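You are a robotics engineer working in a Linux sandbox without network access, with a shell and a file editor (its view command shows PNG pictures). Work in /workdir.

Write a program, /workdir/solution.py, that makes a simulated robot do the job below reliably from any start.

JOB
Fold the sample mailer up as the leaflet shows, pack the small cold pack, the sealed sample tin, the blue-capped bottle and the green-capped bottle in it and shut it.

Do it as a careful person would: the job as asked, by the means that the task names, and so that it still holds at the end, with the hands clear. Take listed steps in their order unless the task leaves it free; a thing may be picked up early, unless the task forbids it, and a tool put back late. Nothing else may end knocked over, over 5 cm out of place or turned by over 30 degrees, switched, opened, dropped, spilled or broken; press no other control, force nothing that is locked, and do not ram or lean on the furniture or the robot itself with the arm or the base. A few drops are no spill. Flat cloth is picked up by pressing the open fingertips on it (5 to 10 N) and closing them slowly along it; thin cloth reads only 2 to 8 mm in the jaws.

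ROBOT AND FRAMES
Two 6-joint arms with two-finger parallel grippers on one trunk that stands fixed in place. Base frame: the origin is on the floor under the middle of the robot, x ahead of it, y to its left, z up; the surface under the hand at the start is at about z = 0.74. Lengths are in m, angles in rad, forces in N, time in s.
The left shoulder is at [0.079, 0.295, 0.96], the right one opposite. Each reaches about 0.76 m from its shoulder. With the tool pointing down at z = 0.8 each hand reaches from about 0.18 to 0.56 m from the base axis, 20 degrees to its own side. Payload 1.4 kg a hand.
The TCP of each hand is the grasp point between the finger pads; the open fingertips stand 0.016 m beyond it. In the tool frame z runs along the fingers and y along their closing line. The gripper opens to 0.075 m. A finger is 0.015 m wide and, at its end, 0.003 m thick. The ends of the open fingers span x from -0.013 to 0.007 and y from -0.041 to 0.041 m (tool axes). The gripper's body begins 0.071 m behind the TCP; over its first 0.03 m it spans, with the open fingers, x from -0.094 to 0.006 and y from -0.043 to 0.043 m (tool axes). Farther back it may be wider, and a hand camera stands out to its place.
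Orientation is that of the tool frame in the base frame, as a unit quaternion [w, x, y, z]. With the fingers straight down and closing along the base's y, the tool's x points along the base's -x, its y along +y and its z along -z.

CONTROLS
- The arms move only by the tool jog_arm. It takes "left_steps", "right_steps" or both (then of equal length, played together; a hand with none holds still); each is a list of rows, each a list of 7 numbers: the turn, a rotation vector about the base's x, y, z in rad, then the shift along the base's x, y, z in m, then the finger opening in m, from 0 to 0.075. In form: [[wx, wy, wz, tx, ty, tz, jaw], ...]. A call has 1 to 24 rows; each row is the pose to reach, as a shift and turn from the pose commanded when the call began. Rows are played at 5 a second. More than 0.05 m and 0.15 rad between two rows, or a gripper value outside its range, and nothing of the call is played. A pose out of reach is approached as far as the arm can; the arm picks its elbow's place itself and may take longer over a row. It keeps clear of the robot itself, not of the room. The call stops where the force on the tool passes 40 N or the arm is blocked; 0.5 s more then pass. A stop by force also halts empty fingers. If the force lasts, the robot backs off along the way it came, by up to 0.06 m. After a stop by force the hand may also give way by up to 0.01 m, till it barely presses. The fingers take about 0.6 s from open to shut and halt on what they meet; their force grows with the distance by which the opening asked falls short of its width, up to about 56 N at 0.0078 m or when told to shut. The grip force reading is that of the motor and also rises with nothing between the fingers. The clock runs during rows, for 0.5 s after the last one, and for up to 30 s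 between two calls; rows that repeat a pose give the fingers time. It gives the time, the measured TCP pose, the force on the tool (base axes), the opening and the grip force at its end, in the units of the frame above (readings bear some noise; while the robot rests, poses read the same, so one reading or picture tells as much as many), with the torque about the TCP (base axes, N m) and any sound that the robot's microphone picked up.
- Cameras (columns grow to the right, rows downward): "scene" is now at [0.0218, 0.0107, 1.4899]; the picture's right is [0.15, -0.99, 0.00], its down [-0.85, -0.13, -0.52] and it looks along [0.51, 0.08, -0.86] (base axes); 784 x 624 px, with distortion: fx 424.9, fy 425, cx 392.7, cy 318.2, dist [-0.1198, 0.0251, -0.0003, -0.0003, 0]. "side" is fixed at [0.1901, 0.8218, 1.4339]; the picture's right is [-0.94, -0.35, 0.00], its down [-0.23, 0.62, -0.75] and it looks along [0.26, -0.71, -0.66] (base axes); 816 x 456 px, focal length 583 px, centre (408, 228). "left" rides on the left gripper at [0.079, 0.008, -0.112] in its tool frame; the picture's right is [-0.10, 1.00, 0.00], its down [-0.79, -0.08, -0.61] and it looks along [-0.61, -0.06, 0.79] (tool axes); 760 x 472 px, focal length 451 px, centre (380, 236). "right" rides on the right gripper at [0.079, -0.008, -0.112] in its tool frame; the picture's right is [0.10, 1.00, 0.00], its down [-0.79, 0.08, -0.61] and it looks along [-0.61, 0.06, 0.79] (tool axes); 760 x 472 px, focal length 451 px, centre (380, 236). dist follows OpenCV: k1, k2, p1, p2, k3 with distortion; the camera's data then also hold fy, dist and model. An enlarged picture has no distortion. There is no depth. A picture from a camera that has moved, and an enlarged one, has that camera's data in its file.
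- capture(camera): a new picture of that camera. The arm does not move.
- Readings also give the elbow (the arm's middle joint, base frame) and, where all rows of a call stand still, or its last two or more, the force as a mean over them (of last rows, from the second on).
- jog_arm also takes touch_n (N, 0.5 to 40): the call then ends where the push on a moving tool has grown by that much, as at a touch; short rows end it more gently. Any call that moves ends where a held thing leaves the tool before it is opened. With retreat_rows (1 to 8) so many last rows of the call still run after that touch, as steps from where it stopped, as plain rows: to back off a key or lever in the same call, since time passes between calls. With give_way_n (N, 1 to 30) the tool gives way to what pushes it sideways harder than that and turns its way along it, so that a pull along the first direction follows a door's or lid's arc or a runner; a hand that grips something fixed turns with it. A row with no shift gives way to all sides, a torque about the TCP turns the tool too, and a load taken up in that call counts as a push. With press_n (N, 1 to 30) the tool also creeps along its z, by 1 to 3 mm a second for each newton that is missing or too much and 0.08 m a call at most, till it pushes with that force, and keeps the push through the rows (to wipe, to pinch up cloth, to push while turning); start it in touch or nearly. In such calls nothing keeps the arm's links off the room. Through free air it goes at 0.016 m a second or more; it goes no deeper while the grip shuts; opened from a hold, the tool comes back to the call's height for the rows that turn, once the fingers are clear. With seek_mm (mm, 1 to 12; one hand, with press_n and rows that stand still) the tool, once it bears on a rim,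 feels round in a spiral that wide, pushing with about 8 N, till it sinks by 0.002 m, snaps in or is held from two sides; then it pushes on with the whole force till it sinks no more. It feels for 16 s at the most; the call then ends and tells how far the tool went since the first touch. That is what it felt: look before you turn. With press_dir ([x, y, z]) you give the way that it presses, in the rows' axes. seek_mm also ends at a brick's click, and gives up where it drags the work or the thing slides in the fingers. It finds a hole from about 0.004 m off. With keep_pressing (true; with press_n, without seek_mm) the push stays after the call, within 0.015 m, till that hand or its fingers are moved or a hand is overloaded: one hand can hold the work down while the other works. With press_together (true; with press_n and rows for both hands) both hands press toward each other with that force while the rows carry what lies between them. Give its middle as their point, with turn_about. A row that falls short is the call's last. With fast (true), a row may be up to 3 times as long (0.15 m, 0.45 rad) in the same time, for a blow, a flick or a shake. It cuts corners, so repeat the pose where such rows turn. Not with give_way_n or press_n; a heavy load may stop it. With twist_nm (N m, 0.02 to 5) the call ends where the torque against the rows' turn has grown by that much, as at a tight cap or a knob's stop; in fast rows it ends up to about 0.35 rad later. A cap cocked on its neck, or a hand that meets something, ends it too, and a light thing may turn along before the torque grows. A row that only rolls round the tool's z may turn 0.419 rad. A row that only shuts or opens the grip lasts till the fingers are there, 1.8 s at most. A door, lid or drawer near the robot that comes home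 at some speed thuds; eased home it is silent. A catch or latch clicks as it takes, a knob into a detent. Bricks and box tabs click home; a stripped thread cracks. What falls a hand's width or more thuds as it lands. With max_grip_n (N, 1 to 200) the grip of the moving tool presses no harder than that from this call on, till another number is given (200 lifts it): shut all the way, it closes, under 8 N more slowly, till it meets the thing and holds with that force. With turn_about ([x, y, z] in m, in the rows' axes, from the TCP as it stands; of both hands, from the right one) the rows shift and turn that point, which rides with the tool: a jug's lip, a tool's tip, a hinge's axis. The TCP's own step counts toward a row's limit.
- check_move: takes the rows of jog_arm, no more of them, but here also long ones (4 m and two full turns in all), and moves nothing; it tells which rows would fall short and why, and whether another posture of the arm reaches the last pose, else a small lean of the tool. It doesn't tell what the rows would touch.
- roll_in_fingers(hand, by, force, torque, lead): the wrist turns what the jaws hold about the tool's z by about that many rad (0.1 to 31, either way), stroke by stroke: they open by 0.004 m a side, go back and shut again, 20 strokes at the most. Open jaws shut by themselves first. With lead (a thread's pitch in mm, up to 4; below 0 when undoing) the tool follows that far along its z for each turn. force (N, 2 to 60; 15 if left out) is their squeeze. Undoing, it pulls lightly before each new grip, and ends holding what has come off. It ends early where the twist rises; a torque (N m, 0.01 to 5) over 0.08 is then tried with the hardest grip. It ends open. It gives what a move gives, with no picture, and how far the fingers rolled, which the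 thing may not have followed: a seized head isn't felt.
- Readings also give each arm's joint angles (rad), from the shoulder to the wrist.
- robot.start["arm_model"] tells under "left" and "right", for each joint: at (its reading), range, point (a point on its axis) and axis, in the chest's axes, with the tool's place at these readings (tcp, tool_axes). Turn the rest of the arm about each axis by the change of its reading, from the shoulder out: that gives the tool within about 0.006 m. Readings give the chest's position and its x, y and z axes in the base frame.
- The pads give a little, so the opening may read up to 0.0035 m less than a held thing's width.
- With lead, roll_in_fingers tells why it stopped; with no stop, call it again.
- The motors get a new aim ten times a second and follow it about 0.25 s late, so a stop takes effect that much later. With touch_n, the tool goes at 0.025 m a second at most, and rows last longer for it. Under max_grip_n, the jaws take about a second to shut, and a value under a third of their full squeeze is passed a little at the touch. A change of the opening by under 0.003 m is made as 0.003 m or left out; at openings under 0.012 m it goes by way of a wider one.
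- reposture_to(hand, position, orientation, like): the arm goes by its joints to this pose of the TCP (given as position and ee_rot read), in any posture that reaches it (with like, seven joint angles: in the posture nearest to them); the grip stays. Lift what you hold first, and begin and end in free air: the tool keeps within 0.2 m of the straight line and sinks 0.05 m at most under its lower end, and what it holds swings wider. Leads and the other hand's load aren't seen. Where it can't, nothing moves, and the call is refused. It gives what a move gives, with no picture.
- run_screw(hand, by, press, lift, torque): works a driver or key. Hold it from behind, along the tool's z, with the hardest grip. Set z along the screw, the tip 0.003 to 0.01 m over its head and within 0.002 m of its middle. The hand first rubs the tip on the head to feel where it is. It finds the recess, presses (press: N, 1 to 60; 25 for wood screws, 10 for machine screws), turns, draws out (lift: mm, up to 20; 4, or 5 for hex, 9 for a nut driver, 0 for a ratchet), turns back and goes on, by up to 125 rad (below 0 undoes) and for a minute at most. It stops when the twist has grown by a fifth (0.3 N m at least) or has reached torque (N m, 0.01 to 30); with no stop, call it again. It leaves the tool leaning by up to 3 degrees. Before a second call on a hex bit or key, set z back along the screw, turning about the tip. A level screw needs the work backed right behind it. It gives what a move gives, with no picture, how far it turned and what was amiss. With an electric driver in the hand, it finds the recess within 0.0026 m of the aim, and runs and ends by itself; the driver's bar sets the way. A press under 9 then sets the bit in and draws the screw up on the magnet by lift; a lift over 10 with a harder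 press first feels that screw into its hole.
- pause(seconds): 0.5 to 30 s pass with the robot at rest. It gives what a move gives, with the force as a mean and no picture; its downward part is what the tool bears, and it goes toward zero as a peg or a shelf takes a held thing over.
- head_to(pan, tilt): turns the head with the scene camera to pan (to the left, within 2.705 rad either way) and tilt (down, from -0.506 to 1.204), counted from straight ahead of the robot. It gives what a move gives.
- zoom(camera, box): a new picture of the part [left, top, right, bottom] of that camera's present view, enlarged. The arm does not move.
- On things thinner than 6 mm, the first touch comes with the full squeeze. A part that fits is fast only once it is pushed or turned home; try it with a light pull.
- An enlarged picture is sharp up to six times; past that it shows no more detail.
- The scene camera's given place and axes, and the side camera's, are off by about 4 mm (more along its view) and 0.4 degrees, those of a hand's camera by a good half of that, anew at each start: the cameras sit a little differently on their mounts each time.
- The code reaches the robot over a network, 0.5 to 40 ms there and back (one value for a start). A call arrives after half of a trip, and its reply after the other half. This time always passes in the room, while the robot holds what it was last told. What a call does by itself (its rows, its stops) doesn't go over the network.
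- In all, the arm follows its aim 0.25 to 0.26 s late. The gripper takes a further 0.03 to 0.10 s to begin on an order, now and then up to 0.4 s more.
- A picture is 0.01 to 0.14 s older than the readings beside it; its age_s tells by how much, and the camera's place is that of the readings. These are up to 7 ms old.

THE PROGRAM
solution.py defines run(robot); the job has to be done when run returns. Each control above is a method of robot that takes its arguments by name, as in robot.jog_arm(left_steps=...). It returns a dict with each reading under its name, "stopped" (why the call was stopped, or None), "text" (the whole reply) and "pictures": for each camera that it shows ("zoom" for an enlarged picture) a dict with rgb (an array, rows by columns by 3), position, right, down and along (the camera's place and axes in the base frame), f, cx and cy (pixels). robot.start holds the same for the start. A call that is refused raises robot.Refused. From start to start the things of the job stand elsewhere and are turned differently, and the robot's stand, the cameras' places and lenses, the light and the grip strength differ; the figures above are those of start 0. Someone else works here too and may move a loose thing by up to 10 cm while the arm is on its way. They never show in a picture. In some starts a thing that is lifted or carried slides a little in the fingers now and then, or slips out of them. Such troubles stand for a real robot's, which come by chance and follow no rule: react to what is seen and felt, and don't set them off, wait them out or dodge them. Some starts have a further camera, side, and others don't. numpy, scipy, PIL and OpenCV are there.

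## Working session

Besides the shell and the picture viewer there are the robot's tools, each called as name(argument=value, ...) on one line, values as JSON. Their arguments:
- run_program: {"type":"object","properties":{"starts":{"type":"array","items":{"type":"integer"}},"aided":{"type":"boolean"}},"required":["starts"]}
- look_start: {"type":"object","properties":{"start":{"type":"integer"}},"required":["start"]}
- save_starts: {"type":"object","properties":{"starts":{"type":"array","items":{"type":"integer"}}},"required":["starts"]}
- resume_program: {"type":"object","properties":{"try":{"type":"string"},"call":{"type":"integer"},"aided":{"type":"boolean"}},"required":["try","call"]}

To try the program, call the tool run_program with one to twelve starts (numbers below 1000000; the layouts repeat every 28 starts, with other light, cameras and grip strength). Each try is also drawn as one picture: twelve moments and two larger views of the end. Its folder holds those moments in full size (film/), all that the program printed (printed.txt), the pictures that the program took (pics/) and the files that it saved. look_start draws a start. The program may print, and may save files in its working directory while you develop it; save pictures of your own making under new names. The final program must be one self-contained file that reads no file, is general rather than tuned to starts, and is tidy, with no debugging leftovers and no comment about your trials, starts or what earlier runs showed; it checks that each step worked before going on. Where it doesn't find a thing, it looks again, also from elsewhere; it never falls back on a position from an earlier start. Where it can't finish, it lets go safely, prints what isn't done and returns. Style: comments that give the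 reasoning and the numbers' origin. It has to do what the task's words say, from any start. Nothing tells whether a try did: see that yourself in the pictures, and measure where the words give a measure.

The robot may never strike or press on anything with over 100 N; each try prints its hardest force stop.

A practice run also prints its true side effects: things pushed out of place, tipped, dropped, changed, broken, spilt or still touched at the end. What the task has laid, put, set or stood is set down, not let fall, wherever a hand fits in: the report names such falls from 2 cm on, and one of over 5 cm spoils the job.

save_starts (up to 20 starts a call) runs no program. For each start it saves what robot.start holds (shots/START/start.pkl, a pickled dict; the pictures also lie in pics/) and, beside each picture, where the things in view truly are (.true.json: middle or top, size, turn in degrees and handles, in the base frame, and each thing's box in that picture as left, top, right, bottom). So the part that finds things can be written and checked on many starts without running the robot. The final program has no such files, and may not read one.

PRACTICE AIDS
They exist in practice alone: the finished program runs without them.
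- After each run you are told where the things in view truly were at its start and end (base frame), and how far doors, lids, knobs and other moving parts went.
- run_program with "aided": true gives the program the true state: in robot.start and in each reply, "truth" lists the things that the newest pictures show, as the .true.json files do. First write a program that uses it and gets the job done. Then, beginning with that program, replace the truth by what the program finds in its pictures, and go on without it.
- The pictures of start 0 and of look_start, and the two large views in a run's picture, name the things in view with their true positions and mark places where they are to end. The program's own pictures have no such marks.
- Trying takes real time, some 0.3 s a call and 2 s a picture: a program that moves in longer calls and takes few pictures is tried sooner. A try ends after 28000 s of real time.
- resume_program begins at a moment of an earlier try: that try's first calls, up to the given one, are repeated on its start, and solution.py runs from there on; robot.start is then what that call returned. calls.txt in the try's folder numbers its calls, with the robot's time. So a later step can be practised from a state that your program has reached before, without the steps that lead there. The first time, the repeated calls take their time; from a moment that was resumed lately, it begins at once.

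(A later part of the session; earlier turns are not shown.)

```bash
cd /workdir; cat dev/job.py
```

```text
def wrench(force, arm_of_force):
    return np.r_[force, np.cross(arm_of_force, force)]


def lean(arm, out=0, back=0, yaw=0):
    """Fingers down; the hand leans out to its own side and back toward the robot (degrees)."""
    return ry(-back) @ rx(-arm.side * out) @ rz(-arm.side * yaw) @ DOWN


def facing(away, out, back=0):
    """Fingers that close along the level direction away, the hand leaning that way and toward the robot."""
    s = np.sign(away[1])
    return rz(np.degrees(np.arctan2(-s * away[0], s * away[1]))) @ ry(-back) @ rx(-s * out) @ DOWN


class Mailer:
    def __init__(self):
        self.origin, self.yaw = np.array([0.4, 0, TABLE]), 0.0
        self.angles = dict.fromkeys(list(PANELS)[1:], 0.0)
        self.loose = []

    @property
    def R(self):
        return rz(self.yaw)

    def at(self, *point):
        return self.origin + self.R @ point / 1000

    def local(self, p):
        return self.R.T @ (p - self.origin) * 1000

    def on(self, panel, point, **angles):
        """Where a point of the flat blank is now, and how its panel is turned."""
        R, t = panel_frames({**self.angles, **angles})[panel]
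        return self.at(*(R @ point + t)), self.R @ R

    def solids(self, shapes=None):
        Rm = self.R
        return [self.origin + ((shapes or SLABS)[name] @ R.T + t) @ Rm.T / 1000 for name, (R, t) in panel_frames(self.angles).items()]

    def fit(self, picture, evidence, panels):
        """Move the model until its outline is the card's; gives the share of the outline that lies on an edge."""
        start = np.array([*self.origin[:2] * 1000, self.yaw, *(self.angles[p] for p in panels)])

        def put(v, shapes):
            self.origin, self.yaw = np.array([v[0] / 1000, v[1] / 1000, TABLE]), v[2]
            self.angles.update(zip(panels, v[3:]))
            return self.solids(shapes)
        def overlap(v):
            return picture.cover(evidence, put(v, SLABS))[0] - 10 * np.abs(v - start)[3:].sum()
        v = climb(overlap, start, [16, 16, 6] + [0] * len(panels), 2)[0]
        for axis in np.eye(len(v))[3:]:
            v = max((v + d * axis for d in range(-140, 141, 10) if -70 < v @ axis + d < 125), key=overlap, default=v)
        v = climb(overlap, v, [8, 8, 3] + [8] * len(panels), 2)[0]
        prior = np.r_[0.001, 0.001, 0.001, [0.01] * len(panels)]
        for r in (30, 30, 20, 20, 12, 12, 8, 5):
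            mask = cv2.morphologyEx(picture.cover(evidence, put(v, SLABS))[1], cv2.MORPH_CLOSE, np.ones((7, 7))).astype(np.float32)
            ends = picture.project(np.concatenate(put(v, RIMS))).reshape(-1, 2, 2)
            uv, n = ends[:, 0], unit((ends[:, 1] - ends[:, 0]) @ [[0, 1], [-1, 0]] + 1e-9)
            s = np.arange(-r, r + 1.0)
            inside = picture.sample(mask, uv[:, None] + np.array([-1.5, 1.5])[:, None] * n[:, None])
            n *= np.sign(inside[:, :1] - inside[:, 1:])
            # Along each normal the edge is where the evidence summed from inside is greatest.
            sums = picture.sample(evidence, uv[:, None] + s[:, None] * n[:, None]).cumsum(1)
            top = sums > sums.max(1, keepdims=True) - 0.6
            rim = np.abs(inside[:, 0] - inside[:, 1]) > 0.9
            ok = rim & (sums.max(1) > np.maximum(sums[:, 0], sums[:, -1]) + 1.5) & (top.sum(1) < 7)
            y = ((top * (s + 0.5)).sum(1) / top.sum(1))[ok]
            J = np.stack([((picture.project(np.concatenate(put(v + d, RIMS))[::2]) - uv) * n).sum(1)[ok] * 100 for d in 0.01 * np.eye(len(v))], 1)
            w = np.ones(len(y))
            for _ in range(6):
                H = J.T @ (J * w[:, None]) + np.diag(prior)
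                x = np.linalg.solve(H, J.T @ (w * y) + prior * (start - v))
                w = 1 / (1 + ((y - J @ x) / (r / 3)) ** 2) ** 2
            v = v + x * min(1, 15 / np.abs(x).max(initial=1e-9))
        # An angle that the outline hardly shows stays as expected.
        self.sd = np.sqrt(np.diag(np.linalg.inv(H)))
        put(np.where(self.sd < 2.5, v, start), SLABS)
        shown = rim & (picture.sample(np.abs(evidence), uv[:, None] + np.array([-4, 4])[:, None] * n[:, None]).min(1) > 0.5)
        return (np.abs(y) < 3)[shown[ok]].sum() / max(shown.sum(), 1)


SLABS = {name: np.array([(*p, z) for p in panel[3] for z in (0, 3)]) for name, panel in PANELS.items()}


def rim(outline):
    """Pairs of points, a short way apart, every 4 mm along both faces' edges."""
    corners = np.array(outline, float)
    return np.array([(*(a + (t + dt) * unit(b - a)), z) for a, b in zip(corners, np.roll(corners, -1, 0))
                     for t in np.arange(2, np.linalg.norm(b - a), 4) for z in (0, 3) for dt in (0, 0.1)])


RIMS = {name: rim(panel[3]) for name, panel in PANELS.items()}
SIGHTS = [(-.03, .12, .10, 0, 15, 20), (-.04, .06, .07, 35, 10, 0), (0, .12, .07, 40, 0, 60), (.02, .04, .08, 10, 35, 40),
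          (-.07, .0, .07, 0, 0, -20), (-.06, .1, .07, 0, 30, 90), (0.02, .1, .06, 20, 40, -10)]
PALM = np.array([0.006, 0, -0.087])
PARK = np.array([0.3, 0.48, 0.96])
STEEP, FLAT = (22, 30, 14), (6, -2, -10, 38, 46, 54)
# Panels that are small enough for a fingertip on them to drag the blank (mm).
DRAG_POINTS = np.array([(x, s * y, 2) for x, y in ((0, 135), (87, 122), (-87, 122), (175, 115), (175, 45), (250, 55), (-87, 55), (87, 55))
                        for s in (1, -1)])

MARKS = np.array([(x, s * y, 2) for x, y in ((55, 0), (284, 70), (198, 148), (48, 238), (-48, 238), (-117, 135)) for s in (1, -1)])


class Job:
    def __init__(self, robot):
        self.rig = Rig(robot)
        self.box = Mailer()
        self.items = the_items()
        self.head = self.holder = None
        self.head_shift, self.head_turn = np.zeros(3), np.eye(3)
        self.backdrop = np.zeros(GRID.shape[:2], np.float32)

    # ------------------------------------------------------------ looking

    def park(self, *arms):
        """The hands wait beside the table's top as the head sees it."""
        self.rig.move({a: [(PARK * [1, a.side, 1], DOWN)] for a in arms or self.rig.arms}, speed=0.22)

    def picture(self, points):
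        """An enlarged picture from the head of the part of its view that holds these points."""
        uv, size = self.head.project(points), np.array(self.head.rgb.shape[1::-1])
        half = min(((np.ptp(uv, axis=0) + 40) / size).max(), 1) * size / 2
        middle = np.clip((uv.min(0) + uv.max(0)) / 2, half, size - half)
        box = np.r_[middle - half, middle + half].round().astype(int).tolist()
        picture = Picture(self.rig.robot.zoom(camera='scene', box=box)['pictures']['zoom'])
        picture.c, picture.R = picture.c + self.head_shift, self.head_turn @ picture.R
        return picture

    def look(self, *panels):
        """Fit the mailer's place and the angles of these panels to its outline in a new picture."""
        box = self.box
        panels = list(dict.fromkeys(box.loose + list(panels)))
        for _ in range(3):
            before = box.origin
            picture = self.picture(np.concatenate(box.solids()))
            share = box.fit(picture, picture.card_evidence(self.backdrop), panels)
            if np.linalg.norm(box.origin - before) < 0.03 and share > 0.6:
                break
        self.share = share
        return picture

    def survey(self):
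        """Find the blank, the table's edges, the leaflet and the things to pack."""
        rig, box = self.rig, self.box
        self.park()
        corners = np.array([(x, y, TABLE) for x in (0.2, 0.85) for y in (-0.58, 0.58)])
        for pan, tilt in ((0.0, 1.0), (0.3, 1.1), (-0.3, 0.9)):
            rig.take(rig.robot.head_to(pan=pan, tilt=tilt))
            self.head = View(rig.robot.capture(camera='scene')['pictures']['scene'])
            picture = self.picture(corners)
            share, box.origin, box.yaw = find_blank(picture)
            if share > 0.6:
                break
        else:
            raise Failed('the flat mailer was not found')
        self.backdrop = find_backdrop(picture, box, *find_table(picture))
        picture = self.look()
        c, R = fit_camera(picture, box.origin + EDGE_POINTS @ box.R.T, EDGE_NORMALS @ box.R.T, (6, 4, 3, 3))[:2]
        self.head_shift, self.head_turn = c - picture.c, R @ picture.R.T
        print('head', self.head_shift * 1000, np.degrees(rotvec(self.head_turn)))
        picture = self.picture(corners)
        self.edge, self.sides = find_table(picture)
        self.backdrop = find_backdrop(picture, box, self.edge, self.sides)
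        self.leaflet = GRID[self.backdrop == PAPER][:, 0].min(initial=0.9)
        # The base stays on the table, and the hands do their work where they can lean every way.
        self.turned = np.array([max(0.38, self.edge + 0.06), -0.01, TABLE])
        self.home = np.array([np.clip(self.edge + 0.08, 0.43, 0.46), 0, TABLE])
        print('table', self.edge, self.sides, self.leaflet)

    def hand_picture(self, arm):
        # A picture lags the readings, so the hand rests first.
        self.rig.pause()
        picture = Picture(self.rig.robot.capture(camera=arm.name)['pictures'][arm.name])
        picture.mount = arm.mount(picture)
        picture.c, picture.R = arm.camera(picture.mount, arm.q)
        return picture

    def views(self):
        """Pictures of the table: from the head, then from the hands for what an arm or the lid may hide."""
        yield self.picture(np.array([(x, y, TABLE) for x in (self.edge, 0.8) for y in self.sides]))
        for y, z, back in ((0.48, 0.96, 0), (0.3, 0.92, -12)):
            for arm in self.rig.arms:
                self.rig.go(arm, [0.3, y * arm.side, z], lean(arm, 0, back))
                picture = self.hand_picture(arm)
                self.park(arm)
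                yield picture

    def find_items(self, items):
        # The bottles come first: their caps tell them from the tin, which is as white as they are.
        missing = items[::-1]
        for picture in self.views():
            missing = [item for item in missing
                       if not item.find(picture, self.backdrop, [i.centre for i in self.items if i is not item and i.centre is not None])]
            print('  items', [(round(float(i.score), 2), round(getattr(i, 'fill', 0), 2)) for i in items])
            if not missing:
                return
        raise Failed(f'the {missing[0].name} was not found')

    def calibrate(self, arm):
        """The hand camera looks at the flat blank from several sides, which tells where the hand truly is."""
        rig, box, s = self.rig, self.box, arm.side
        seen_at = [box.origin, box.yaw]

        def step():
            seen_at[:] = box.origin, box.yaw
            arm.sights, arm.cal = [], 0 * arm.cal
            x, y, _ = box.at(60, 0, 0)
            middle = np.array([np.clip(x - 0.06, 0.34, 0.44), 0.5 * y, TABLE])
            for x, y, z, out, back, yaw in SIGHTS:
                rig.go(arm, middle + [x, y * s, z], rx(-s * out) @ ry(-back) @ rz(-s * yaw) @ DOWN, 0, speed=0.2)
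                if sight(self.hand_picture(arm), arm, box.origin, box.R):
                    print(arm.calibrate().round(1))
            self.park(arm)
        # The sights only count if nobody has moved the blank meanwhile.
        self.until(lambda: len(arm.sights) >= 4 and self.lies_at(*seen_at, 0.004, 1.5), step, f'the {arm.name} hand camera does not see the blank')

    # ------------------------------------------------------------ making room

    def room(self):
        """For each cell of the grid, its distance from all that the mailer and the low hands will sweep."""
        box, blank = self.box, [p[3] for p in PANELS.values()]
        swept = [(blank, box.origin + t * (self.turned - box.origin), box.yaw + t * (90 - box.yaw)) for t in np.linspace(0, 1, 16)]
        sides = [p[3] for name, p in PANELS.items() if name.endswith(('outer wall', 'inner wall'))]
        swept += [(sides, self.turned + t * (self.home - self.turned), 90 - 90 * t) for t in np.linspace(0, 1, 16)]
        swept += [([rectangle(-245, 400, 65)], self.turned + [0.075, 0, 0], 90), ([rectangle(-360, 360, 62)], self.home + [0.025, 0, 0], 90)]
        free = np.ones(GRID.shape[:2], np.uint8)
        for polygons, origin, yaw in swept:
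            paint(free, polygons, yaw, (origin[:2] - GRID[0, 0]) / CELL, 0)
        return cv2.distanceTransform(free, cv2.DIST_L2, 5) * CELL

    def make_room(self):
        """What lies in the way, or so far off that only a flat grasp reaches it, is set aside."""
        awkward, moved = [], {}

        def done():
            self.find_items(self.items)
            room = self.room()
            awkward.clear()
            for item in sorted(self.items, key=lambda i: -abs(i.centre[1])):
                outline = np.concatenate(item.solids(*item.centre[:2], item.yaw))[:, :2]
                cells = np.clip((outline - GRID[0, 0]) / CELL, 0, np.array(room.shape) - 1).astype(int)
                clear = room[cells[:, 0], cells[:, 1]].min() > 0.01 and self.plan_grasp(self.hand_for(item), item, STEEP)
                if not clear and np.linalg.norm(item.centre - moved.get(item, 0)) > 0.025:
                    awkward.append(item)
            return not awkward

        def step():
            item = awkward[0]
            arm, pitch = self.pick(item, STEEP + FLAT)
            p, Q = self.free_place(arm, item, pitch)
            self.set_down(arm, item, p, Q)
            moved[item] = item.centre
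            self.park(arm)
        self.until(done, step, 'there is no room to fold the mailer', 10)

    def hand_for(self, item):
        return self.rig.arms[int(item.centre[1] < 0)]

    def free_place(self, arm, item, pitch):
        """The nearest place for the held thing that is out of the way and easy to take it from again."""
        reach = arm.distance(GRID)
        margin = np.min([self.room() - 0.06, GRID[..., 0] - self.edge - 0.05, GRID[..., 1] - self.sides[0] - 0.04, self.sides[1] - 0.04 - GRID[..., 1],
                         cv2.distanceTransform((np.abs(self.backdrop) != 1).astype(np.uint8), cv2.DIST_L2, 5) * CELL - 0.1,
                         reach - 0.2 - 0.004 * pitch, 0.47 + 0.0035 * min(pitch, 22) - reach, GRID[..., 0] - 0.335, 0.5 - np.abs(GRID[..., 1]), arm.side * GRID[..., 1]]
                        + [np.linalg.norm(GRID - i.centre[:2], axis=-1) - 0.09 for i in self.items if i is not item], 0)
        score = np.minimum(margin, 0.005) - 0.02 * np.linalg.norm(GRID - item.centre[:2], axis=-1)
        for k in np.argsort(-score.ravel())[:3000:15]:
            p = np.r_[GRID.reshape(-1, 2)[k], TABLE + item.grip_z]
            heading = np.degrees(np.arctan2(*(p - arm.points[0])[1::-1]))
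            if all(arm.can_grasp(p, rz(heading) @ ry(-lean_back) @ DOWN) for lean_back in (pitch, 14 if p[0] < 0.4 else 30)):
                break
        print('aside', item.name, p, margin.ravel()[k].round(3))
        return p, rz(heading) @ ry(-pitch) @ DOWN

    def set_down(self, arm, item, p, Q):
        rig = self.rig
        rig.move({arm: [(p + 0.04 * UP, Q), (p + 0.012 * UP,)]})
< truncated lines 281-706 >
...box.R @ rx(tilt) @ ry(-pitch) @ DOWN
        rig.move({arm: [(box.at(-10, 240 * arm.side, 55), box.R @ ry(-pitch) @ DOWN), (box.at(-10, 190 * arm.side, 112),), (box.at(0, y - 0.6 * tilt, 110), Q), (box.at(0, y - 0.6 * tilt, 85),)]})
        rig.settle(arm)
        rig.go(arm, box.at(2, y + item.slide, z + 20), speed=0.06)
        print('  lowered', box.local(arm.pose()[0]), box.local(arm.aim[0]), arm.width, arm.force)
        if (arm.pose()[0] - arm.aim[0])[2] > 0.01:
            raise Stopped(f'the {item.name} is caught on something')
        rig.go(arm, box.at(2, y + item.slide, z + 6), speed=0.03)
        rig.go(arm, box.at(9, y, z + 5), speed=0.03)
        rig.settle(arm)
        rig.go(arm, box.at(9, y, z + 1), speed=0.015, hold=1)
        print('  placed', box.local(arm.pose()[0]), arm.width, arm.force)
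        rig.laden = False
        rig.go(arm, jaw=item.width + 0.005, hold=3)
        rig.go(arm, box.at(0, y - 1.2 * tilt, 100), speed=0.08)
        rig.go(arm, box.at(-20, 200 * arm.side, 130))
        item.centre = box.at(9, y, 0)

    def bend_flap(self, arm):
        rig, box, s = self.rig, self.box, arm.side
        x, z = unit([1, -s, 0]), unit([-1, -s, 0])

        def hold(lid, flap):
            p, R = box.on('flap', (258, 62 * s, 1.5), lid=lid, flap=flap)
            return p, R @ np.c_[x, np.cross(z, x), z]
        first = box.angles['lid'], box.angles['flap']
        p, Q = hold(*first)
        rig.move({arm: [(box.at(20, 200 * s, 200), box.R @ lean(arm, 45, 20, -40), 0.075), (p + box.R @ [0, 0.06 * s, 0], Q), (p,)]})
        rig.settle(arm, within=0.003)
        arm.jaw = 0
        rig.go(arm, hold=5, max_grip_n=200)
        print('  flap', arm.width)
        rig.move({arm: [hold(*a) for a in np.linspace(first, (-30, 116), 10)]})
        rig.settle(arm, within=0.003)
        self.peek(box.at(80, 0, 130), half=200)
        rig.pause(3)
        arm.bias[:] = 0
        rig.move({arm: [hold(*a) for a in np.linspace((-30, 116), (-22, 65), 6)]})
        p, Q = arm.aim
        rig.move({arm: [(None, None, 0.04), (None,), (None,), (p - 0.06 * Q[:, 2],), (box.at(20, 200 * s, 200), box.R @ lean(arm, 45, 20, 0))]})
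        self.peek(box.at(80, 0, 130), half=200)

    def on_wing(self, arm, y, n, jaw, push=(0, 0), lid=0):
        """A point of a path; y, n: how far the front pad's tip is outside the wing's crease and in front of the lid."""
        box, s = self.box, arm.side
        p, R = box.on('lid', (161, s * (91.6 + y), 1.5 + n), lid=lid)
        return p + jaw / 2 * box.R[:, 0], box.R @ lean(arm, np.interp(y, [-20, 30], [75, 66]), 0, 90), jaw, R @ [0, s * push[0], push[1]]

    def bend_wing(self, arm):
        rig, box, s = self.rig, self.box, arm.side
        lid = box.angles['lid']
        rig.move({arm: [(box.at(30, 215 * s, 130), box.R @ lean(arm, 60, 10, 60), 0.02), self.on_wing(arm, 95, 10, 0.02, lid=lid), self.on_wing(arm, 80, -26, 0.02, lid=lid), self.on_wing(arm, 38, -26, 0.02, lid=lid)]})
        path = []
        for angle in np.arange(10, 131, 20):
            a = np.radians(angle)
            normal = np.array([-np.sin(a), np.cos(a)])
            y, n = 37 * np.array([np.cos(a), np.sin(a)]) - (1.5 + 3 * max(np.cos(a), 0)) * normal
            path.append(self.on_wing(arm, y, n, np.interp(angle, [10, 70], [0.02, 0.075]), np.interp(angle, [10, 130], [1.5, 3]) * normal, np.interp(angle, [10, 90], [lid + 15, -5])))
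        rig.track(arm, path[:4], speed=0.06)
        self.peek(box.at(60, 90 * s, 110), half=170)
        rig.track(arm, path[4:], speed=0.06)
        print('  wing', box.local(arm.pose()[0]), box.local(arm.aim[0]))
        self.peek(box.at(60, 90 * s, 110), half=170)
        rig.track(arm, [self.on_wing(arm, -30, 24, 0.045, (-1.5, 0))], speed=0.06)
        self.peek(box.at(60, 90 * s, 110), half=170)
        rig.go(arm, *self.on_wing(arm, -30, 11, 0.0125, (-1.5, 0)), speed=0.06, hold=20)
        print('  wing', box.local(arm.pose()[0]), box.local(arm.aim[0]), arm.width)
        self.peek(box.at(60, 90 * s, 110), half=170)
        arm.bias[:] = 0
        rig.move({arm: [self.on_wing(arm, -25, 62, 0.075, lid=-12), self.on_wing(arm, 70, 62, 0.075, lid=-12), (box.at(-10, 210 * s, 140), box.R @ lean(arm, 45, 15, 60))]}, speed=0.08)
        self.peek(box.at(60, 90 * s, 110), half=170)

    def on_flap(self, arm, lid, flap, back, force=0, off=0):
        """A point of a path: one fingertip on the flap, the other on the lid or, while it is steep, behind it."""
        box = self.box
        p, R = box.on('flap', (264, 0, -off), lid=lid, flap=flap)
        Q = box.R @ lean(arm, 28, back, 90)
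        across = Q[:, 1] * np.sign(Q[:, 1] @ box.R[:, 0])
        hinge, S = box.on('lid', (118.6, 0, 0), lid=lid)
        jaw = np.interp(lid, [20, 32], [0.075, min((hinge - p) @ S[:, 2] / (across @ S[:, 2]), 0.075)])
        return p + jaw / 2 * across, Q, jaw, force * unit(box.R[:, 0] - UP)

    def tuck(self, arm, other):
        rig, box = self.rig, self.box
        lid, rest = box.angles['lid'], box.angles['flap']
        p, Q = self.on_flap(arm, lid, rest, 36, off=14)[:2]
        rig.move({arm: [(box.at(0, 170 * arm.side, 220), Q, 0.075), (p + box.R @ [0, 0.13 * arm.side, 0.015],), (p + 0.015 * UP,), (p,)]})
        for part in ([(0, 76, 32, 1), (15, 86, 26, 2)], [(24, 94, 22, 2.5), (32, 100, 20, 3)]):
            rig.track(arm, [self.on_flap(arm, *k) for k in part], speed=0.06)
            print('  tuck', box.local(arm.pose()[0]), box.local(arm.aim[0]), arm.width)
            self.peek(box.at(0, 0, 90), half=200)
        s = other.side
        rig.move({other: [(box.at(85, 150 * s, 130), box.R @ lean(other, 54, 0, 90), 0), (box.at(80, -15 * s, 48),), (box.at(68, -15 * s, 48),)]})
        rig.settle(other, within=0.002)
        for k in ((40, 108, 25, 3.5), (46, 113, 29, 4), (50, 114, 32, 4), (56, 114, 36, 4), (62, 112, 40, 4)):
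            rig.track(arm, [self.on_flap(arm, *k)], speed=0.05)
            print('  tuck', box.local(arm.pose()[0]), box.local(arm.aim[0]), arm.width)
            self.peek(box.at(0, 0, 70), half=170)
        arm.bias[:] = 0
        path = []
        for lid, back in ((62, 36), (70, 30), (80, 20), (89, 12)):
            Q = box.R @ lean(arm, 28, back, 90)
            across = Q[:, 1] * np.sign(Q[:, 1] @ box.R[:, 0])
            path.append((box.on('lid', (200, 0, -2), lid=lid)[0] - 0.0375 * across, Q, 0.075, -2.5 * UP))
        rig.move({arm: path[:1], other: [(box.at(85, -15 * s, 55),)]}, speed=0.05)
        self.peek(box.at(0, 0, 70), half=170)
        rig.move({arm: path[1:], other: [(box.at(90, 150 * s, 130),)]}, speed=0.05)
        self.peek(box.at(0, 0, 70), half=170)
        rig.go(arm, push=-8 * UP, hold=2)
        print('  lid', box.local(arm.pose()[0]), arm.force)
        self.peek(box.at(0, 0, 50), half=170)
        rig.pause(25)
        self.let_up(arm, 0.06 * UP)
        self.peek(box.at(0, 0, 50), half=170)

    # ------------------------------------------------------------ the job

    def ready(self, arm):
        self.rig.go(arm, self.box.at(-20, 220 * arm.side, 125), self.box.R @ lean(arm, 35, 10, 30))

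    def repeat(self, done, step, tries=3, panels=()):
        """Repeat a step, with a look after each go, until the picture shows that it is done."""
        for _ in range(tries):
            if done():
                return True
            try:
                step()
            except Stopped:
                print('RETREAT')
                self.retreat()
            self.look(*panels)
        return done()

    def until(self, done, step, complaint, tries=3, panels=()):
        if not self.repeat(done, step, tries, panels):
            raise Failed(complaint)

    def retreat(self):
        """From wherever the hands are: let go, draw the fingers out along their length, go over the lid and park."""
        rig = self.rig
        self.holder, rig.laden = None, False
        for arm in rig.arms:
            for _ in range(3):
                try:
                    arm.bias[:] = 0
                    p, Q = arm.pose()
                    if abs(p[1]) < 0.42 or p[2] < 0.9:
                        rig.go(arm, p, Q, np.clip(arm.width + 0.015, 0.02, 0.075), hold=2, max_grip_n=200)
                        out = p - 0.08 * Q[:, 2]
                        high = np.array([np.clip(out[0], 0.3, 0.38), out[1], TABLE + 0.26])
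                        rig.move({arm: [(out,), (high, lean(arm, 0, 35)), (high * [1, 0, 1] + [0, 0.4 * arm.side, 0],)]}, speed=0.1)
                    self.park(arm)
                    rig.reposture(arm, *arm.aim)
                    break
                except Stopped:
                    continue

    def hold_box(self, arm, y=50):
        """This hand pinches the front wall and presses the mailer on the table."""
        if self.holder is arm:
            return
        self.let_go()
        self.square_up(0.03, 10)
        self.take_front(arm, y * arm.side)
        self.rig.go(arm, push=-12 * UP)
        self.holder = arm
        self.look()
        self.grasp = self.box.local(arm.pose()[0]), self.box.yaw, arm.pose()[1]

    def let_go(self):
        if self.holder:
            self.leave_front(self.holder)
            self.park(self.holder)
            self.holder = None

    def back_wall(self):
        self.box.loose += ['back wall', 'lid']
        self.until(lambda: self.box.angles['back wall'] > 78, self.raise_back, 'the back wall does not stand')

    def front_wall(self):
        self.until(lambda: self.box.angles['front wall'] > 80, self.raise_front, 'the front wall does not stand')
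        self.box.loose.remove('front wall')

    def square_up(self, within=0.015, degrees=5):
        box, L = self.box, self.rig.left

        def step():
            if box.yaw > 30:
                self.rig.move({L: self.over_the_lid() + [(box.at(-45, -30, 120), facing(box.R[:, 0], 0, 27))]})
            self.carry(L, self.home, 0)
            self.park(L)
        self.until(lambda: self.lies_at(self.home, 0, within, degrees), step, 'the mailer could not be set square')

    def other(self, arm):
        return self.rig.arms[arm.side > 0]

    def ear(self, arm, end):
        box, ear = self.box, arm.name + (' back ear' if end > 0 else ' front ear')

        def step():
            self.hold_box(self.other(arm))
            self.ready(arm)
            self.fold_ear(arm, end)
            self.park(arm)
            box.angles[ear] = 86
        self.look(ear)
        self.until(lambda: box.angles[ear] > 65, step, f'the {ear} does not stay in', panels=[ear])
        box.angles[ear] = 88

    def upright(self, arm):
        def step():
            self.hold_box(self.other(arm))
            self.ready(arm)
            self.straighten(arm)
            self.park(arm)
        self.until(lambda: self.box.angles['back wall'] > 85, step, 'the back wall does not stand')

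    def side_wall(self, arm):
        box = self.box
        outer, top, inner = panels = [arm.name + part for part in (' outer wall', ' wall top', ' inner wall')]

        def step():
            self.hold_box(self.other(arm))
            self.ready(arm)
            if box.angles[outer] < 35 or box.angles[top] + box.angles[inner] < 35:
                self.swing_side(arm, self.holder)
            self.roll_side(arm, self.holder)
            self.park(arm)
            box.angles.update(zip(panels, (90, 87, 93)))
        self.upright(arm)
        self.rig.clicks = 0
        self.until(lambda: box.angles[outer] > 83 and self.rig.clicks, step, f'the {arm.name} side wall does not lock', panels=panels)
        box.angles.update(zip(panels, (90, 87, 93)))

    def is_packed(self, item):
        """Whether the head sees the thing's colour through the mailer's opening."""
        box = self.box
        opening = np.array([box.at(x, y, 66) for x in (-50, 50) for y in (-93, 93)])
        picture = self.picture(opening)
        hue, outline, heights = item.parts[-1]
        seen = picture.cover(picture.maps[hue] - 0.0, [opening])[0]
        whole = picture.cover(np.ones_like(picture.light), item.solids(*box.origin[:2], 0)[-1:])[0]
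        print('  packed?', item.name, round(seen / whole, 2))
        return seen > 0.3 * whole

    def pack(self, item):
        rig, box = self.rig, self.box
        released = []

        def step():
            self.find_items([item])
            arm, pitch = self.pick(item, STEEP + FLAT)
            source = arm.aim[0] - 0.04 * UP, arm.aim[1]
            if pitch not in STEEP:
                self.set_down(arm, item, *self.free_place(arm, item, pitch))
            else:
                try:
                    self.place(arm, item, pitch)
                except Stopped:
                    if not arm.holds(item):
                        raise
                    rig.move({arm: [(np.r_[arm.pose()[0][:2], TABLE + 0.12],), (box.at(-10, 200 * arm.side, 120),)]})
                    self.set_down(arm, item, *source)
            self.park(arm)
        self.let_go()
        self.until(lambda: self.is_packed(item), step, f'the {item.name} is not packed', 6)

    def flap(self):
        box, (L, R) = self.box, self.rig.arms

        def step():
            self.hold_box(R, 40)
            self.bend_flap(L)
            self.park(L)
            box.angles['flap'] = 61
        self.until(lambda: box.angles['flap'] > 50, step, 'the flap does not stay bent')

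    def wing(self, arm):
        box, wing = self.box, arm.name + ' wing'

        def step():
            self.hold_box(self.other(arm), 40)
            self.bend_wing(arm)
            self.park(arm)
            box.angles[wing] = 92
        self.until(lambda: box.angles[wing] > 82, step, f'the {wing} does not stay bent', panels=[wing])

    def shut(self):
        box, (L, R) = self.box, self.rig.arms

        def step():
            self.rig.go(L, box.at(-20, 200, 140))
            self.tuck(R, L)
            self.park()
            box.angles.update({'lid': 90, 'flap': 89})
        self.let_go()
        self.look()
        self.until(lambda: box.angles['lid'] > 84 and self.share > 0.8, step, 'the lid does not stay shut', 1)

    def stages(self):
        L, R = self.rig.arms
        return dict(survey=self.survey, cal_left=lambda: self.calibrate(L), cal_right=lambda: self.calibrate(R), make_room=self.make_room,
                    turn_blank=self.turn_blank, keep_room=self.make_room, lift_edges=self.lift_edges,
                    back_wall=self.back_wall, front_wall=self.front_wall, square_up=self.square_up,
                    rb_ear=lambda: self.ear(R, 1), rf_ear=lambda: self.ear(R, -1), lb_ear=lambda: self.ear(L, 1), lf_ear=lambda: self.ear(L, -1),
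                    left_side=lambda: self.side_wall(L), right_side=lambda: self.side_wall(R),
                    **{'pack%d' % k: lambda item=item: self.pack(item) for k, item in enumerate(self.items)},
                    flap=self.flap, left_wing=lambda: self.wing(L), right_wing=lambda: self.wing(R), shut=self.shut)
```

```bash
cd /workdir; sed -n 278,500p dev/job.py
```

```text
    def set_down(self, arm, item, p, Q):
        rig = self.rig
        rig.move({arm: [(p + 0.04 * UP, Q), (p + 0.012 * UP,)]})
        rig.settle(arm, within=0.003)
        rig.go(arm, p + 0.001 * UP, speed=0.015, hold=1)
        rig.laden = False
        rig.go(arm, jaw=min(item.width + 0.02, 0.075), hold=3)
        rig.go(arm, p + 0.07 * UP)
        item.centre = p - item.grip_z * UP

    # ------------------------------------------------------------ the flat blank

    def turn_blank(self):
        box = self.box

        def step():
            self.drag(self.turned, 90)
            self.park()
            box.origin, box.yaw = (box.origin + 2 * self.planned[0]) / 3, (box.yaw + 2 * self.planned[1]) / 3
        self.look()
        for within, degrees, tries in ((0.02, 5, 6), (0.03, 10, 4)):
            if self.repeat(lambda: self.lies_at(self.turned, 90, within, degrees), step, tries):
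                return
        raise Failed('the blank could not be turned')

    def lies_at(self, origin, yaw, within, degrees):
        return np.linalg.norm(self.box.origin - origin) < within and abs(self.box.yaw - yaw) < degrees

    def lift_edges(self):
        """The front wall and the flap get enough of a set for a fingertip to go under them."""
        box = self.box
        # The hands roll most freely at x = 0.41; the front wall's notch leaves no edge within 11 mm of the middle.
        far = box.origin[0] > 0.405
        for arm, panel, edge, need in ((self.rig.right, 'front wall', (-119.3, 30 if far else -40), 14), (self.rig.left, 'flap', (284, 20 if far else -20), 17)):
            def step():
                self.span_fold(arm, edge, (np.sign(edge[0]), 0))
                self.park(arm)
            box.loose.append(panel)
            self.until(lambda: box.angles[panel] > need, step, f'the {panel} could not be lifted', 7)

    def drag_tracks(self, origin, yaw):
        """The two fingertips' tracks for as much of the way as one drag can go."""
        box = self.box
        start, end = box.origin + DRAG_POINTS @ box.R.T / 1000, origin + DRAG_POINTS @ rz(yaw).T / 1000
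        best = -1, None
        for share in (1, 0.8, 0.6, 0.45, 0.3, 0.2):
            steps = np.linspace(0, share, 7)
            for k, lead in enumerate(DRAG_POINTS):
                track = np.array([start[k] + t * (end[k] - start[k]) + (DRAG_POINTS - lead) @ rz(box.yaw + t * (yaw - box.yaw)).T / 1000
                                  for t in steps])
                x, y = track[..., 0], track[..., 1]
                marks = np.array([track[i, k] + (MARKS - lead) @ rz(box.yaw + t * (yaw - box.yaw)).T / 1000 for i, t in enumerate(steps)])[..., 0]
                middle, farthest = marks[:, 0], marks.max(1)
                if middle.min() < min(middle[0], self.edge + 0.04) - 0.001 or farthest.max() > max(farthest[0], self.leaflet - 0.01) + 0.001:
                    continue
                usable = [(x.min(0) > max(self.edge + 0.015, 0.26)) & (a.distance(track).max(0) < 0.58) & ((a.side * y).min(0) > -0.1) for a in self.rig.arms]
                away = np.maximum(np.diff(x, axis=0), 0).sum(0)
                apart = (y[:, :, None] - y[:, None] - 0.2 * np.abs(x[:, :, None] - x[:, None])).min(0)
                fit = usable[0][:, None] & usable[1] & (apart > 0.13)
                score = np.where(fit, 1 + 0.3 * share + np.minimum(apart, 0.22) - 2 * np.maximum(away, away[:, None]), -1)
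                pair = np.unravel_index(score.argmax(), score.shape)
                if score[pair] > best[0]:
                    best = score[pair], [track[:, i] for i in pair], share, DRAG_POINTS[list(pair)].tolist(), away[list(pair)], apart[pair]
        if best[1] is None:
            raise Failed('no hold on the blank')
        print('drag', best[2:])
        self.planned = best[1][0][-1] - rz(box.yaw + best[2] * (yaw - box.yaw)) @ best[3][0] / 1000, box.yaw + best[2] * (yaw - box.yaw)
        return dict(zip(self.rig.arms, best[1]))

    def drag(self, origin, yaw):
        rig = self.rig
        tracks = self.drag_tracks(origin, yaw)
        rig.move({a: [(T[0] + [0, 0, 0.06], lean(a, 20, np.interp(a.distance(T).max(), [0.45, 0.61], [0, 32]), 60), 0), (T[0] + [0, 0, 0.008],)]
                  for a, T in tracks.items()})
        rig.settle(*rig.arms, within=0.003)
        down = np.array([0, 0, -6.0])
        rig.move({a: [(T[0],), (None, None, None, down)] for a, T in tracks.items()}, speed=0.012, hold=1)
        paths = {}
        for a, T in tracks.items():
            pull = 5 * unit(np.gradient(T, axis=0) + 1e-9) * min(1, np.linalg.norm(T[-1] - T[0]) / 0.01)
            pull[:, 0] = np.minimum(pull[:, 0], 1.5)
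            paths[a] = [(p, None, None, down + f) for p, f in zip(T, pull)]
        rig.move(paths, speed=0.06, hold=1)
        print('  dragged', [(a.force, (a.pose()[0] - tracks[a][-1]) * 1000) for a in rig.arms])
        # A fingertip that is to go away from the robot stays up to 3 cm behind; it is aimed that much farther.
        lag = {a: (T[-1] - a.pose()[0])[0] for a, T in tracks.items()}
        if max(lag.values()) > 0.008:
            rig.move({a: [(a.aim[0] + [d + 0.006, 0, 0], None, None, a.push)] for a, d in lag.items() if d > 0.008}, speed=0.06, hold=1)
            print('  dragged', [(a.force, (a.pose()[0] - tracks[a][-1]) * 1000) for a in rig.arms])
        rig.move({a: [(a.pose()[0], None, None, down / 2), (a.pose()[0] + [0, 0, 0.002],), (a.pose()[0] + [0, 0, 0.06],)] for a in rig.arms})

    def span_fold(self, arm, edge, away, back=12, grip=12, N=18):
        """edge: a point of the panel's free edge; away: the direction from its crease to that edge."""
        rig, box = self.rig, self.box
        away = box.R @ [*away, 0]
        axis = np.cross(away, UP)
        Q0 = rot(axis * np.radians(-2.4)) @ facing(away, 0, back)
        s = -np.sign(Q0[:, 1] @ away)
        inner = lambda Q, w: Q @ [0.007, s * w / 2, 0]
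        pivot = box.at(*edge, 2) - 0.0705 * away
        p = pivot - inner(Q0, 0.075)
        rig.move({arm: [(p + 0.06 * UP, Q0, 0.075), (p + 0.007 * UP,)]})
        rig.settle(arm)
        rig.move({arm: [(p,), (None, None, None, wrench(-10 * UP, Q0 @ [0.007, 0, 0]))]}, speed=0.012, hold=1)
        rig.go(arm, pivot - inner(Q0, 0.0705), push=wrench(-N * UP, inner(Q0, 0.03)))
        arm.jaw = 0
        rig.go(arm, push=arm.push, hold=5, max_grip_n=grip)
        w = np.clip(arm.width, 0.066, 0.072)
        print('  span', arm.width, end='')
        path = []
        for turn in np.arange(5, 41, 5):
            Q = rot(axis * np.radians(turn)) @ Q0
            path.append((pivot - inner(Q, w), Q, 0, wrench(-N * UP, inner(Q, w)) + np.r_[0, 0, 0, axis * 0.2 * min(turn / 25, 1)]))
        rig.move({arm: path}, hold=1)
        print('  top', arm.width)
        arm.jaw = 0.075
        rig.go(arm, push=arm.push, hold=1, max_grip_n=200)
        rig.move({arm: [(arm.aim[0] + 0.002 * UP,), (arm.aim[0] + 0.03 * UP + 0.005 * away,), (p + 0.06 * UP, Q0)]})

    def on_wall(self, side, y, angle, r, out, force=0):
        """A point of a path: the shut fingertips on the outer face of the front (side -1) or back wall."""
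        box, a = self.box, np.radians(angle)
        along, normal = np.array([side * np.cos(a), 0, np.sin(a)]), np.array([-side * np.sin(a), 0, np.cos(a)])
        clear = 1.5 + 3 * abs(np.sin(np.radians(angle + out)))
        return box.at(*([54 * side, y, 1.5] + r * along - clear * normal)), facing(side * box.R[:, 0], out), 0, force * box.R @ normal

    def wall_arc(self, side, y, first, last, rest):
        """The path that takes a wall from one angle to another; rest: where it would stay by itself."""
        path = []
        for angle in np.linspace(first, last, 2 + int(abs(last - first) / 12)):
            r = np.interp(angle, [60, 140], [56, 52])
            out = np.interp(angle, *(([25, 60, 140], [55, 55, 52]) if side < 0 else ([45, 90, 140], [70, 52, 44])))
            path.append(self.on_wall(side, y, angle, r, out, np.clip(angle - rest, 0, 13 + 0.35 * angle) * 5 / r))
        return path

    def press_at(self, arm, point, Q, N, first=None, come=np.zeros(3), high=0.1):
        rig = self.rig
        p = self.box.at(*point) + (0.003 * abs(Q[2, 1]) + 0.007 * abs(Q[2, 0])) * UP
        rig.move({arm: [(p + come + high * UP, Q if first is None else first, 0), (p + come + 0.012 * UP,), (p + 0.008 * UP, Q)]})
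        rig.settle(arm, within=0.003)
        rig.move({arm: [(p - 0.001 * UP,), (None, None, None, -N * UP)]}, speed=0.012, hold=1)
        print('  hold', self.box.local(arm.pose()[0]), arm.force)

    def let_up(self, arm, *shifts, Q=None):
        p = arm.pose()[0]
        self.rig.move({arm: [(p,), (p + 0.008 * UP, Q)] + [(p + d,) for d in shifts]})

    def crease(self, side, y, angle, seconds):
        rig, box = self.rig, self.box
        pusher = rig.arms[side < 0]
        Q, need = pusher.aim[1], (13 + 0.35 * angle) * 5 / 52
        extra = 0
        for k in range(6):
            x, _, z = box.local(pusher.pose()[0])
            r = np.hypot(side * x - 54, z - 1.5)
            now = np.degrees(np.arctan2(z - 1.5, side * x - 54) + 2 / r)
            print('  wall', round(now), round(r), round(extra, 1), pusher.force)
            if k and now > angle - 2:
                break
            extra = min(extra + (0.5 * np.radians(angle - now) * r if k else 0), 17)
            p, _, _, push = self.on_wall(side, y, angle, np.clip(r, 48, 55), 45, need + extra)
            rig.move({pusher: [(p, Q, 0, push)]}, speed=0.04, hold=1)
        self.peek(box.at(0, 0, 40), half=200)
        rig.pause(seconds)
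        rest = 0.667 * (angle - 12)
        rig.move({pusher: self.wall_arc(side, y, angle - 8, rest - 20, rest + 10)}, speed=0.08)

    def slip_under(self, arm, edge, away):
        rig = self.rig
        rig.move({arm: [(edge + 0.01 * away + 0.05 * UP, facing(away, 55), 0), (edge + 0.01 * away + 0.014 * UP,)]})
        rig.settle(arm, within=0.003)
        rig.go(arm, edge + 0.008 * away + 0.0075 * UP, speed=0.015)
        rig.settle(arm)
        rig.go(arm, edge - 0.008 * away + 0.009 * UP, speed=0.02)
        print('  under', self.box.local(arm.pose()[0]), arm.force)

    def raise_back(self, y=-30):
        rig, box = self.rig, self.box
        L, R = rig.arms
        X = box.R[:, 0]
        rest = box.angles['back wall']
        rig.move({L: [(box.at(295, y, 80), facing(X, 58), 0)]})
        self.press_at(R, (-28, y, 3), facing(-X, 33), 22)
        if rest < 35:
            rig.go(L, box.at(295, y, 15))
            rig.settle(L)
            swing = [self.on_wall(1, y, a, np.interp(a, [14, 108], [200, 208]), np.interp(a, [44, 108], [60, 45]), 1) for a in np.linspace(14, 116, 10)]
            back = [self.on_wall(1, y, a, 205, out) for a, out in ((85, 52), (70, 58), (55, 64), (40, 68))]
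            rig.move({L: [(box.at(260, y, 12),)] + swing + swing[-1:] * 5 + back}, speed=0.09)
            rest = 42
        rig.go(L, box.at(190, y, 60), facing(X, 70), speed=0.09)
        self.peek(box.at(0, 0, 40), half=200)
        rig.move({L: [(box.at(130, y, 36),)] + self.wall_arc(1, y, 40, 136, rest)}, speed=0.06)
        box.angles.update({'back wall': 88, 'lid': -22, 'left back ear': -43, 'right back ear': -43})
        self.crease(1, y, 156, 25)
        self.let_up(R, 0.1 * UP - 0.05 * X)
        rig.go(L, box.at(200, y, 90), facing(X, 55))
        self.park()

    def over_the_lid(self):
        """While the mailer lies across, the left hand's way between its own side and the base."""
        box = self.box
        return [(box.at(x, -30, 260), facing(box.R[:, 0], 0, 40)) for x in (190, -15)]

    def raise_front(self, y=-30):
        rig, box = self.rig, self.box
        L, R = rig.arms
        X = box.R[:, 0]
        rest = box.angles['front wall']
        rig.move({L: self.over_the_lid() + [(box.at(-15, y, 150), facing(X, 0, 22), 0)], R: [(box.at(-132, y, 60), facing(-X, 55), 0)]})
        self.press_at(L, (17, -10, 3), facing(X, 0, 27), 15, come=-0.025 * X)
        self.slip_under(R, box.at(-118, y, 0), -X)
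        rig.move({R: self.wall_arc(-1, y, 25, 138, rest)}, speed=0.06)
        box.angles.update({'front wall': 92, 'left front ear': -43, 'right front ear': -43})
        self.crease(-1, y, 155, 25)
        self.let_up(L, 0.1 * UP - 0.025 * X)
        rig.move({R: [(box.at(-140, -10, 80),), (PARK * [1, -1, 1], DOWN)], L: self.over_the_lid()[::-1]})
        self.park()

    def on_front(self, arm, y, angle=88, r=42):
        """The pose of a hand that holds the front wall from its top edge."""
        box, a = self.box, np.radians(angle)
        return box.at(-54 - r * np.cos(a), y, 1.5 + r * np.sin(a)), box.R @ ry(angle - 90) @ lean(arm, 25, 0, 90)
```

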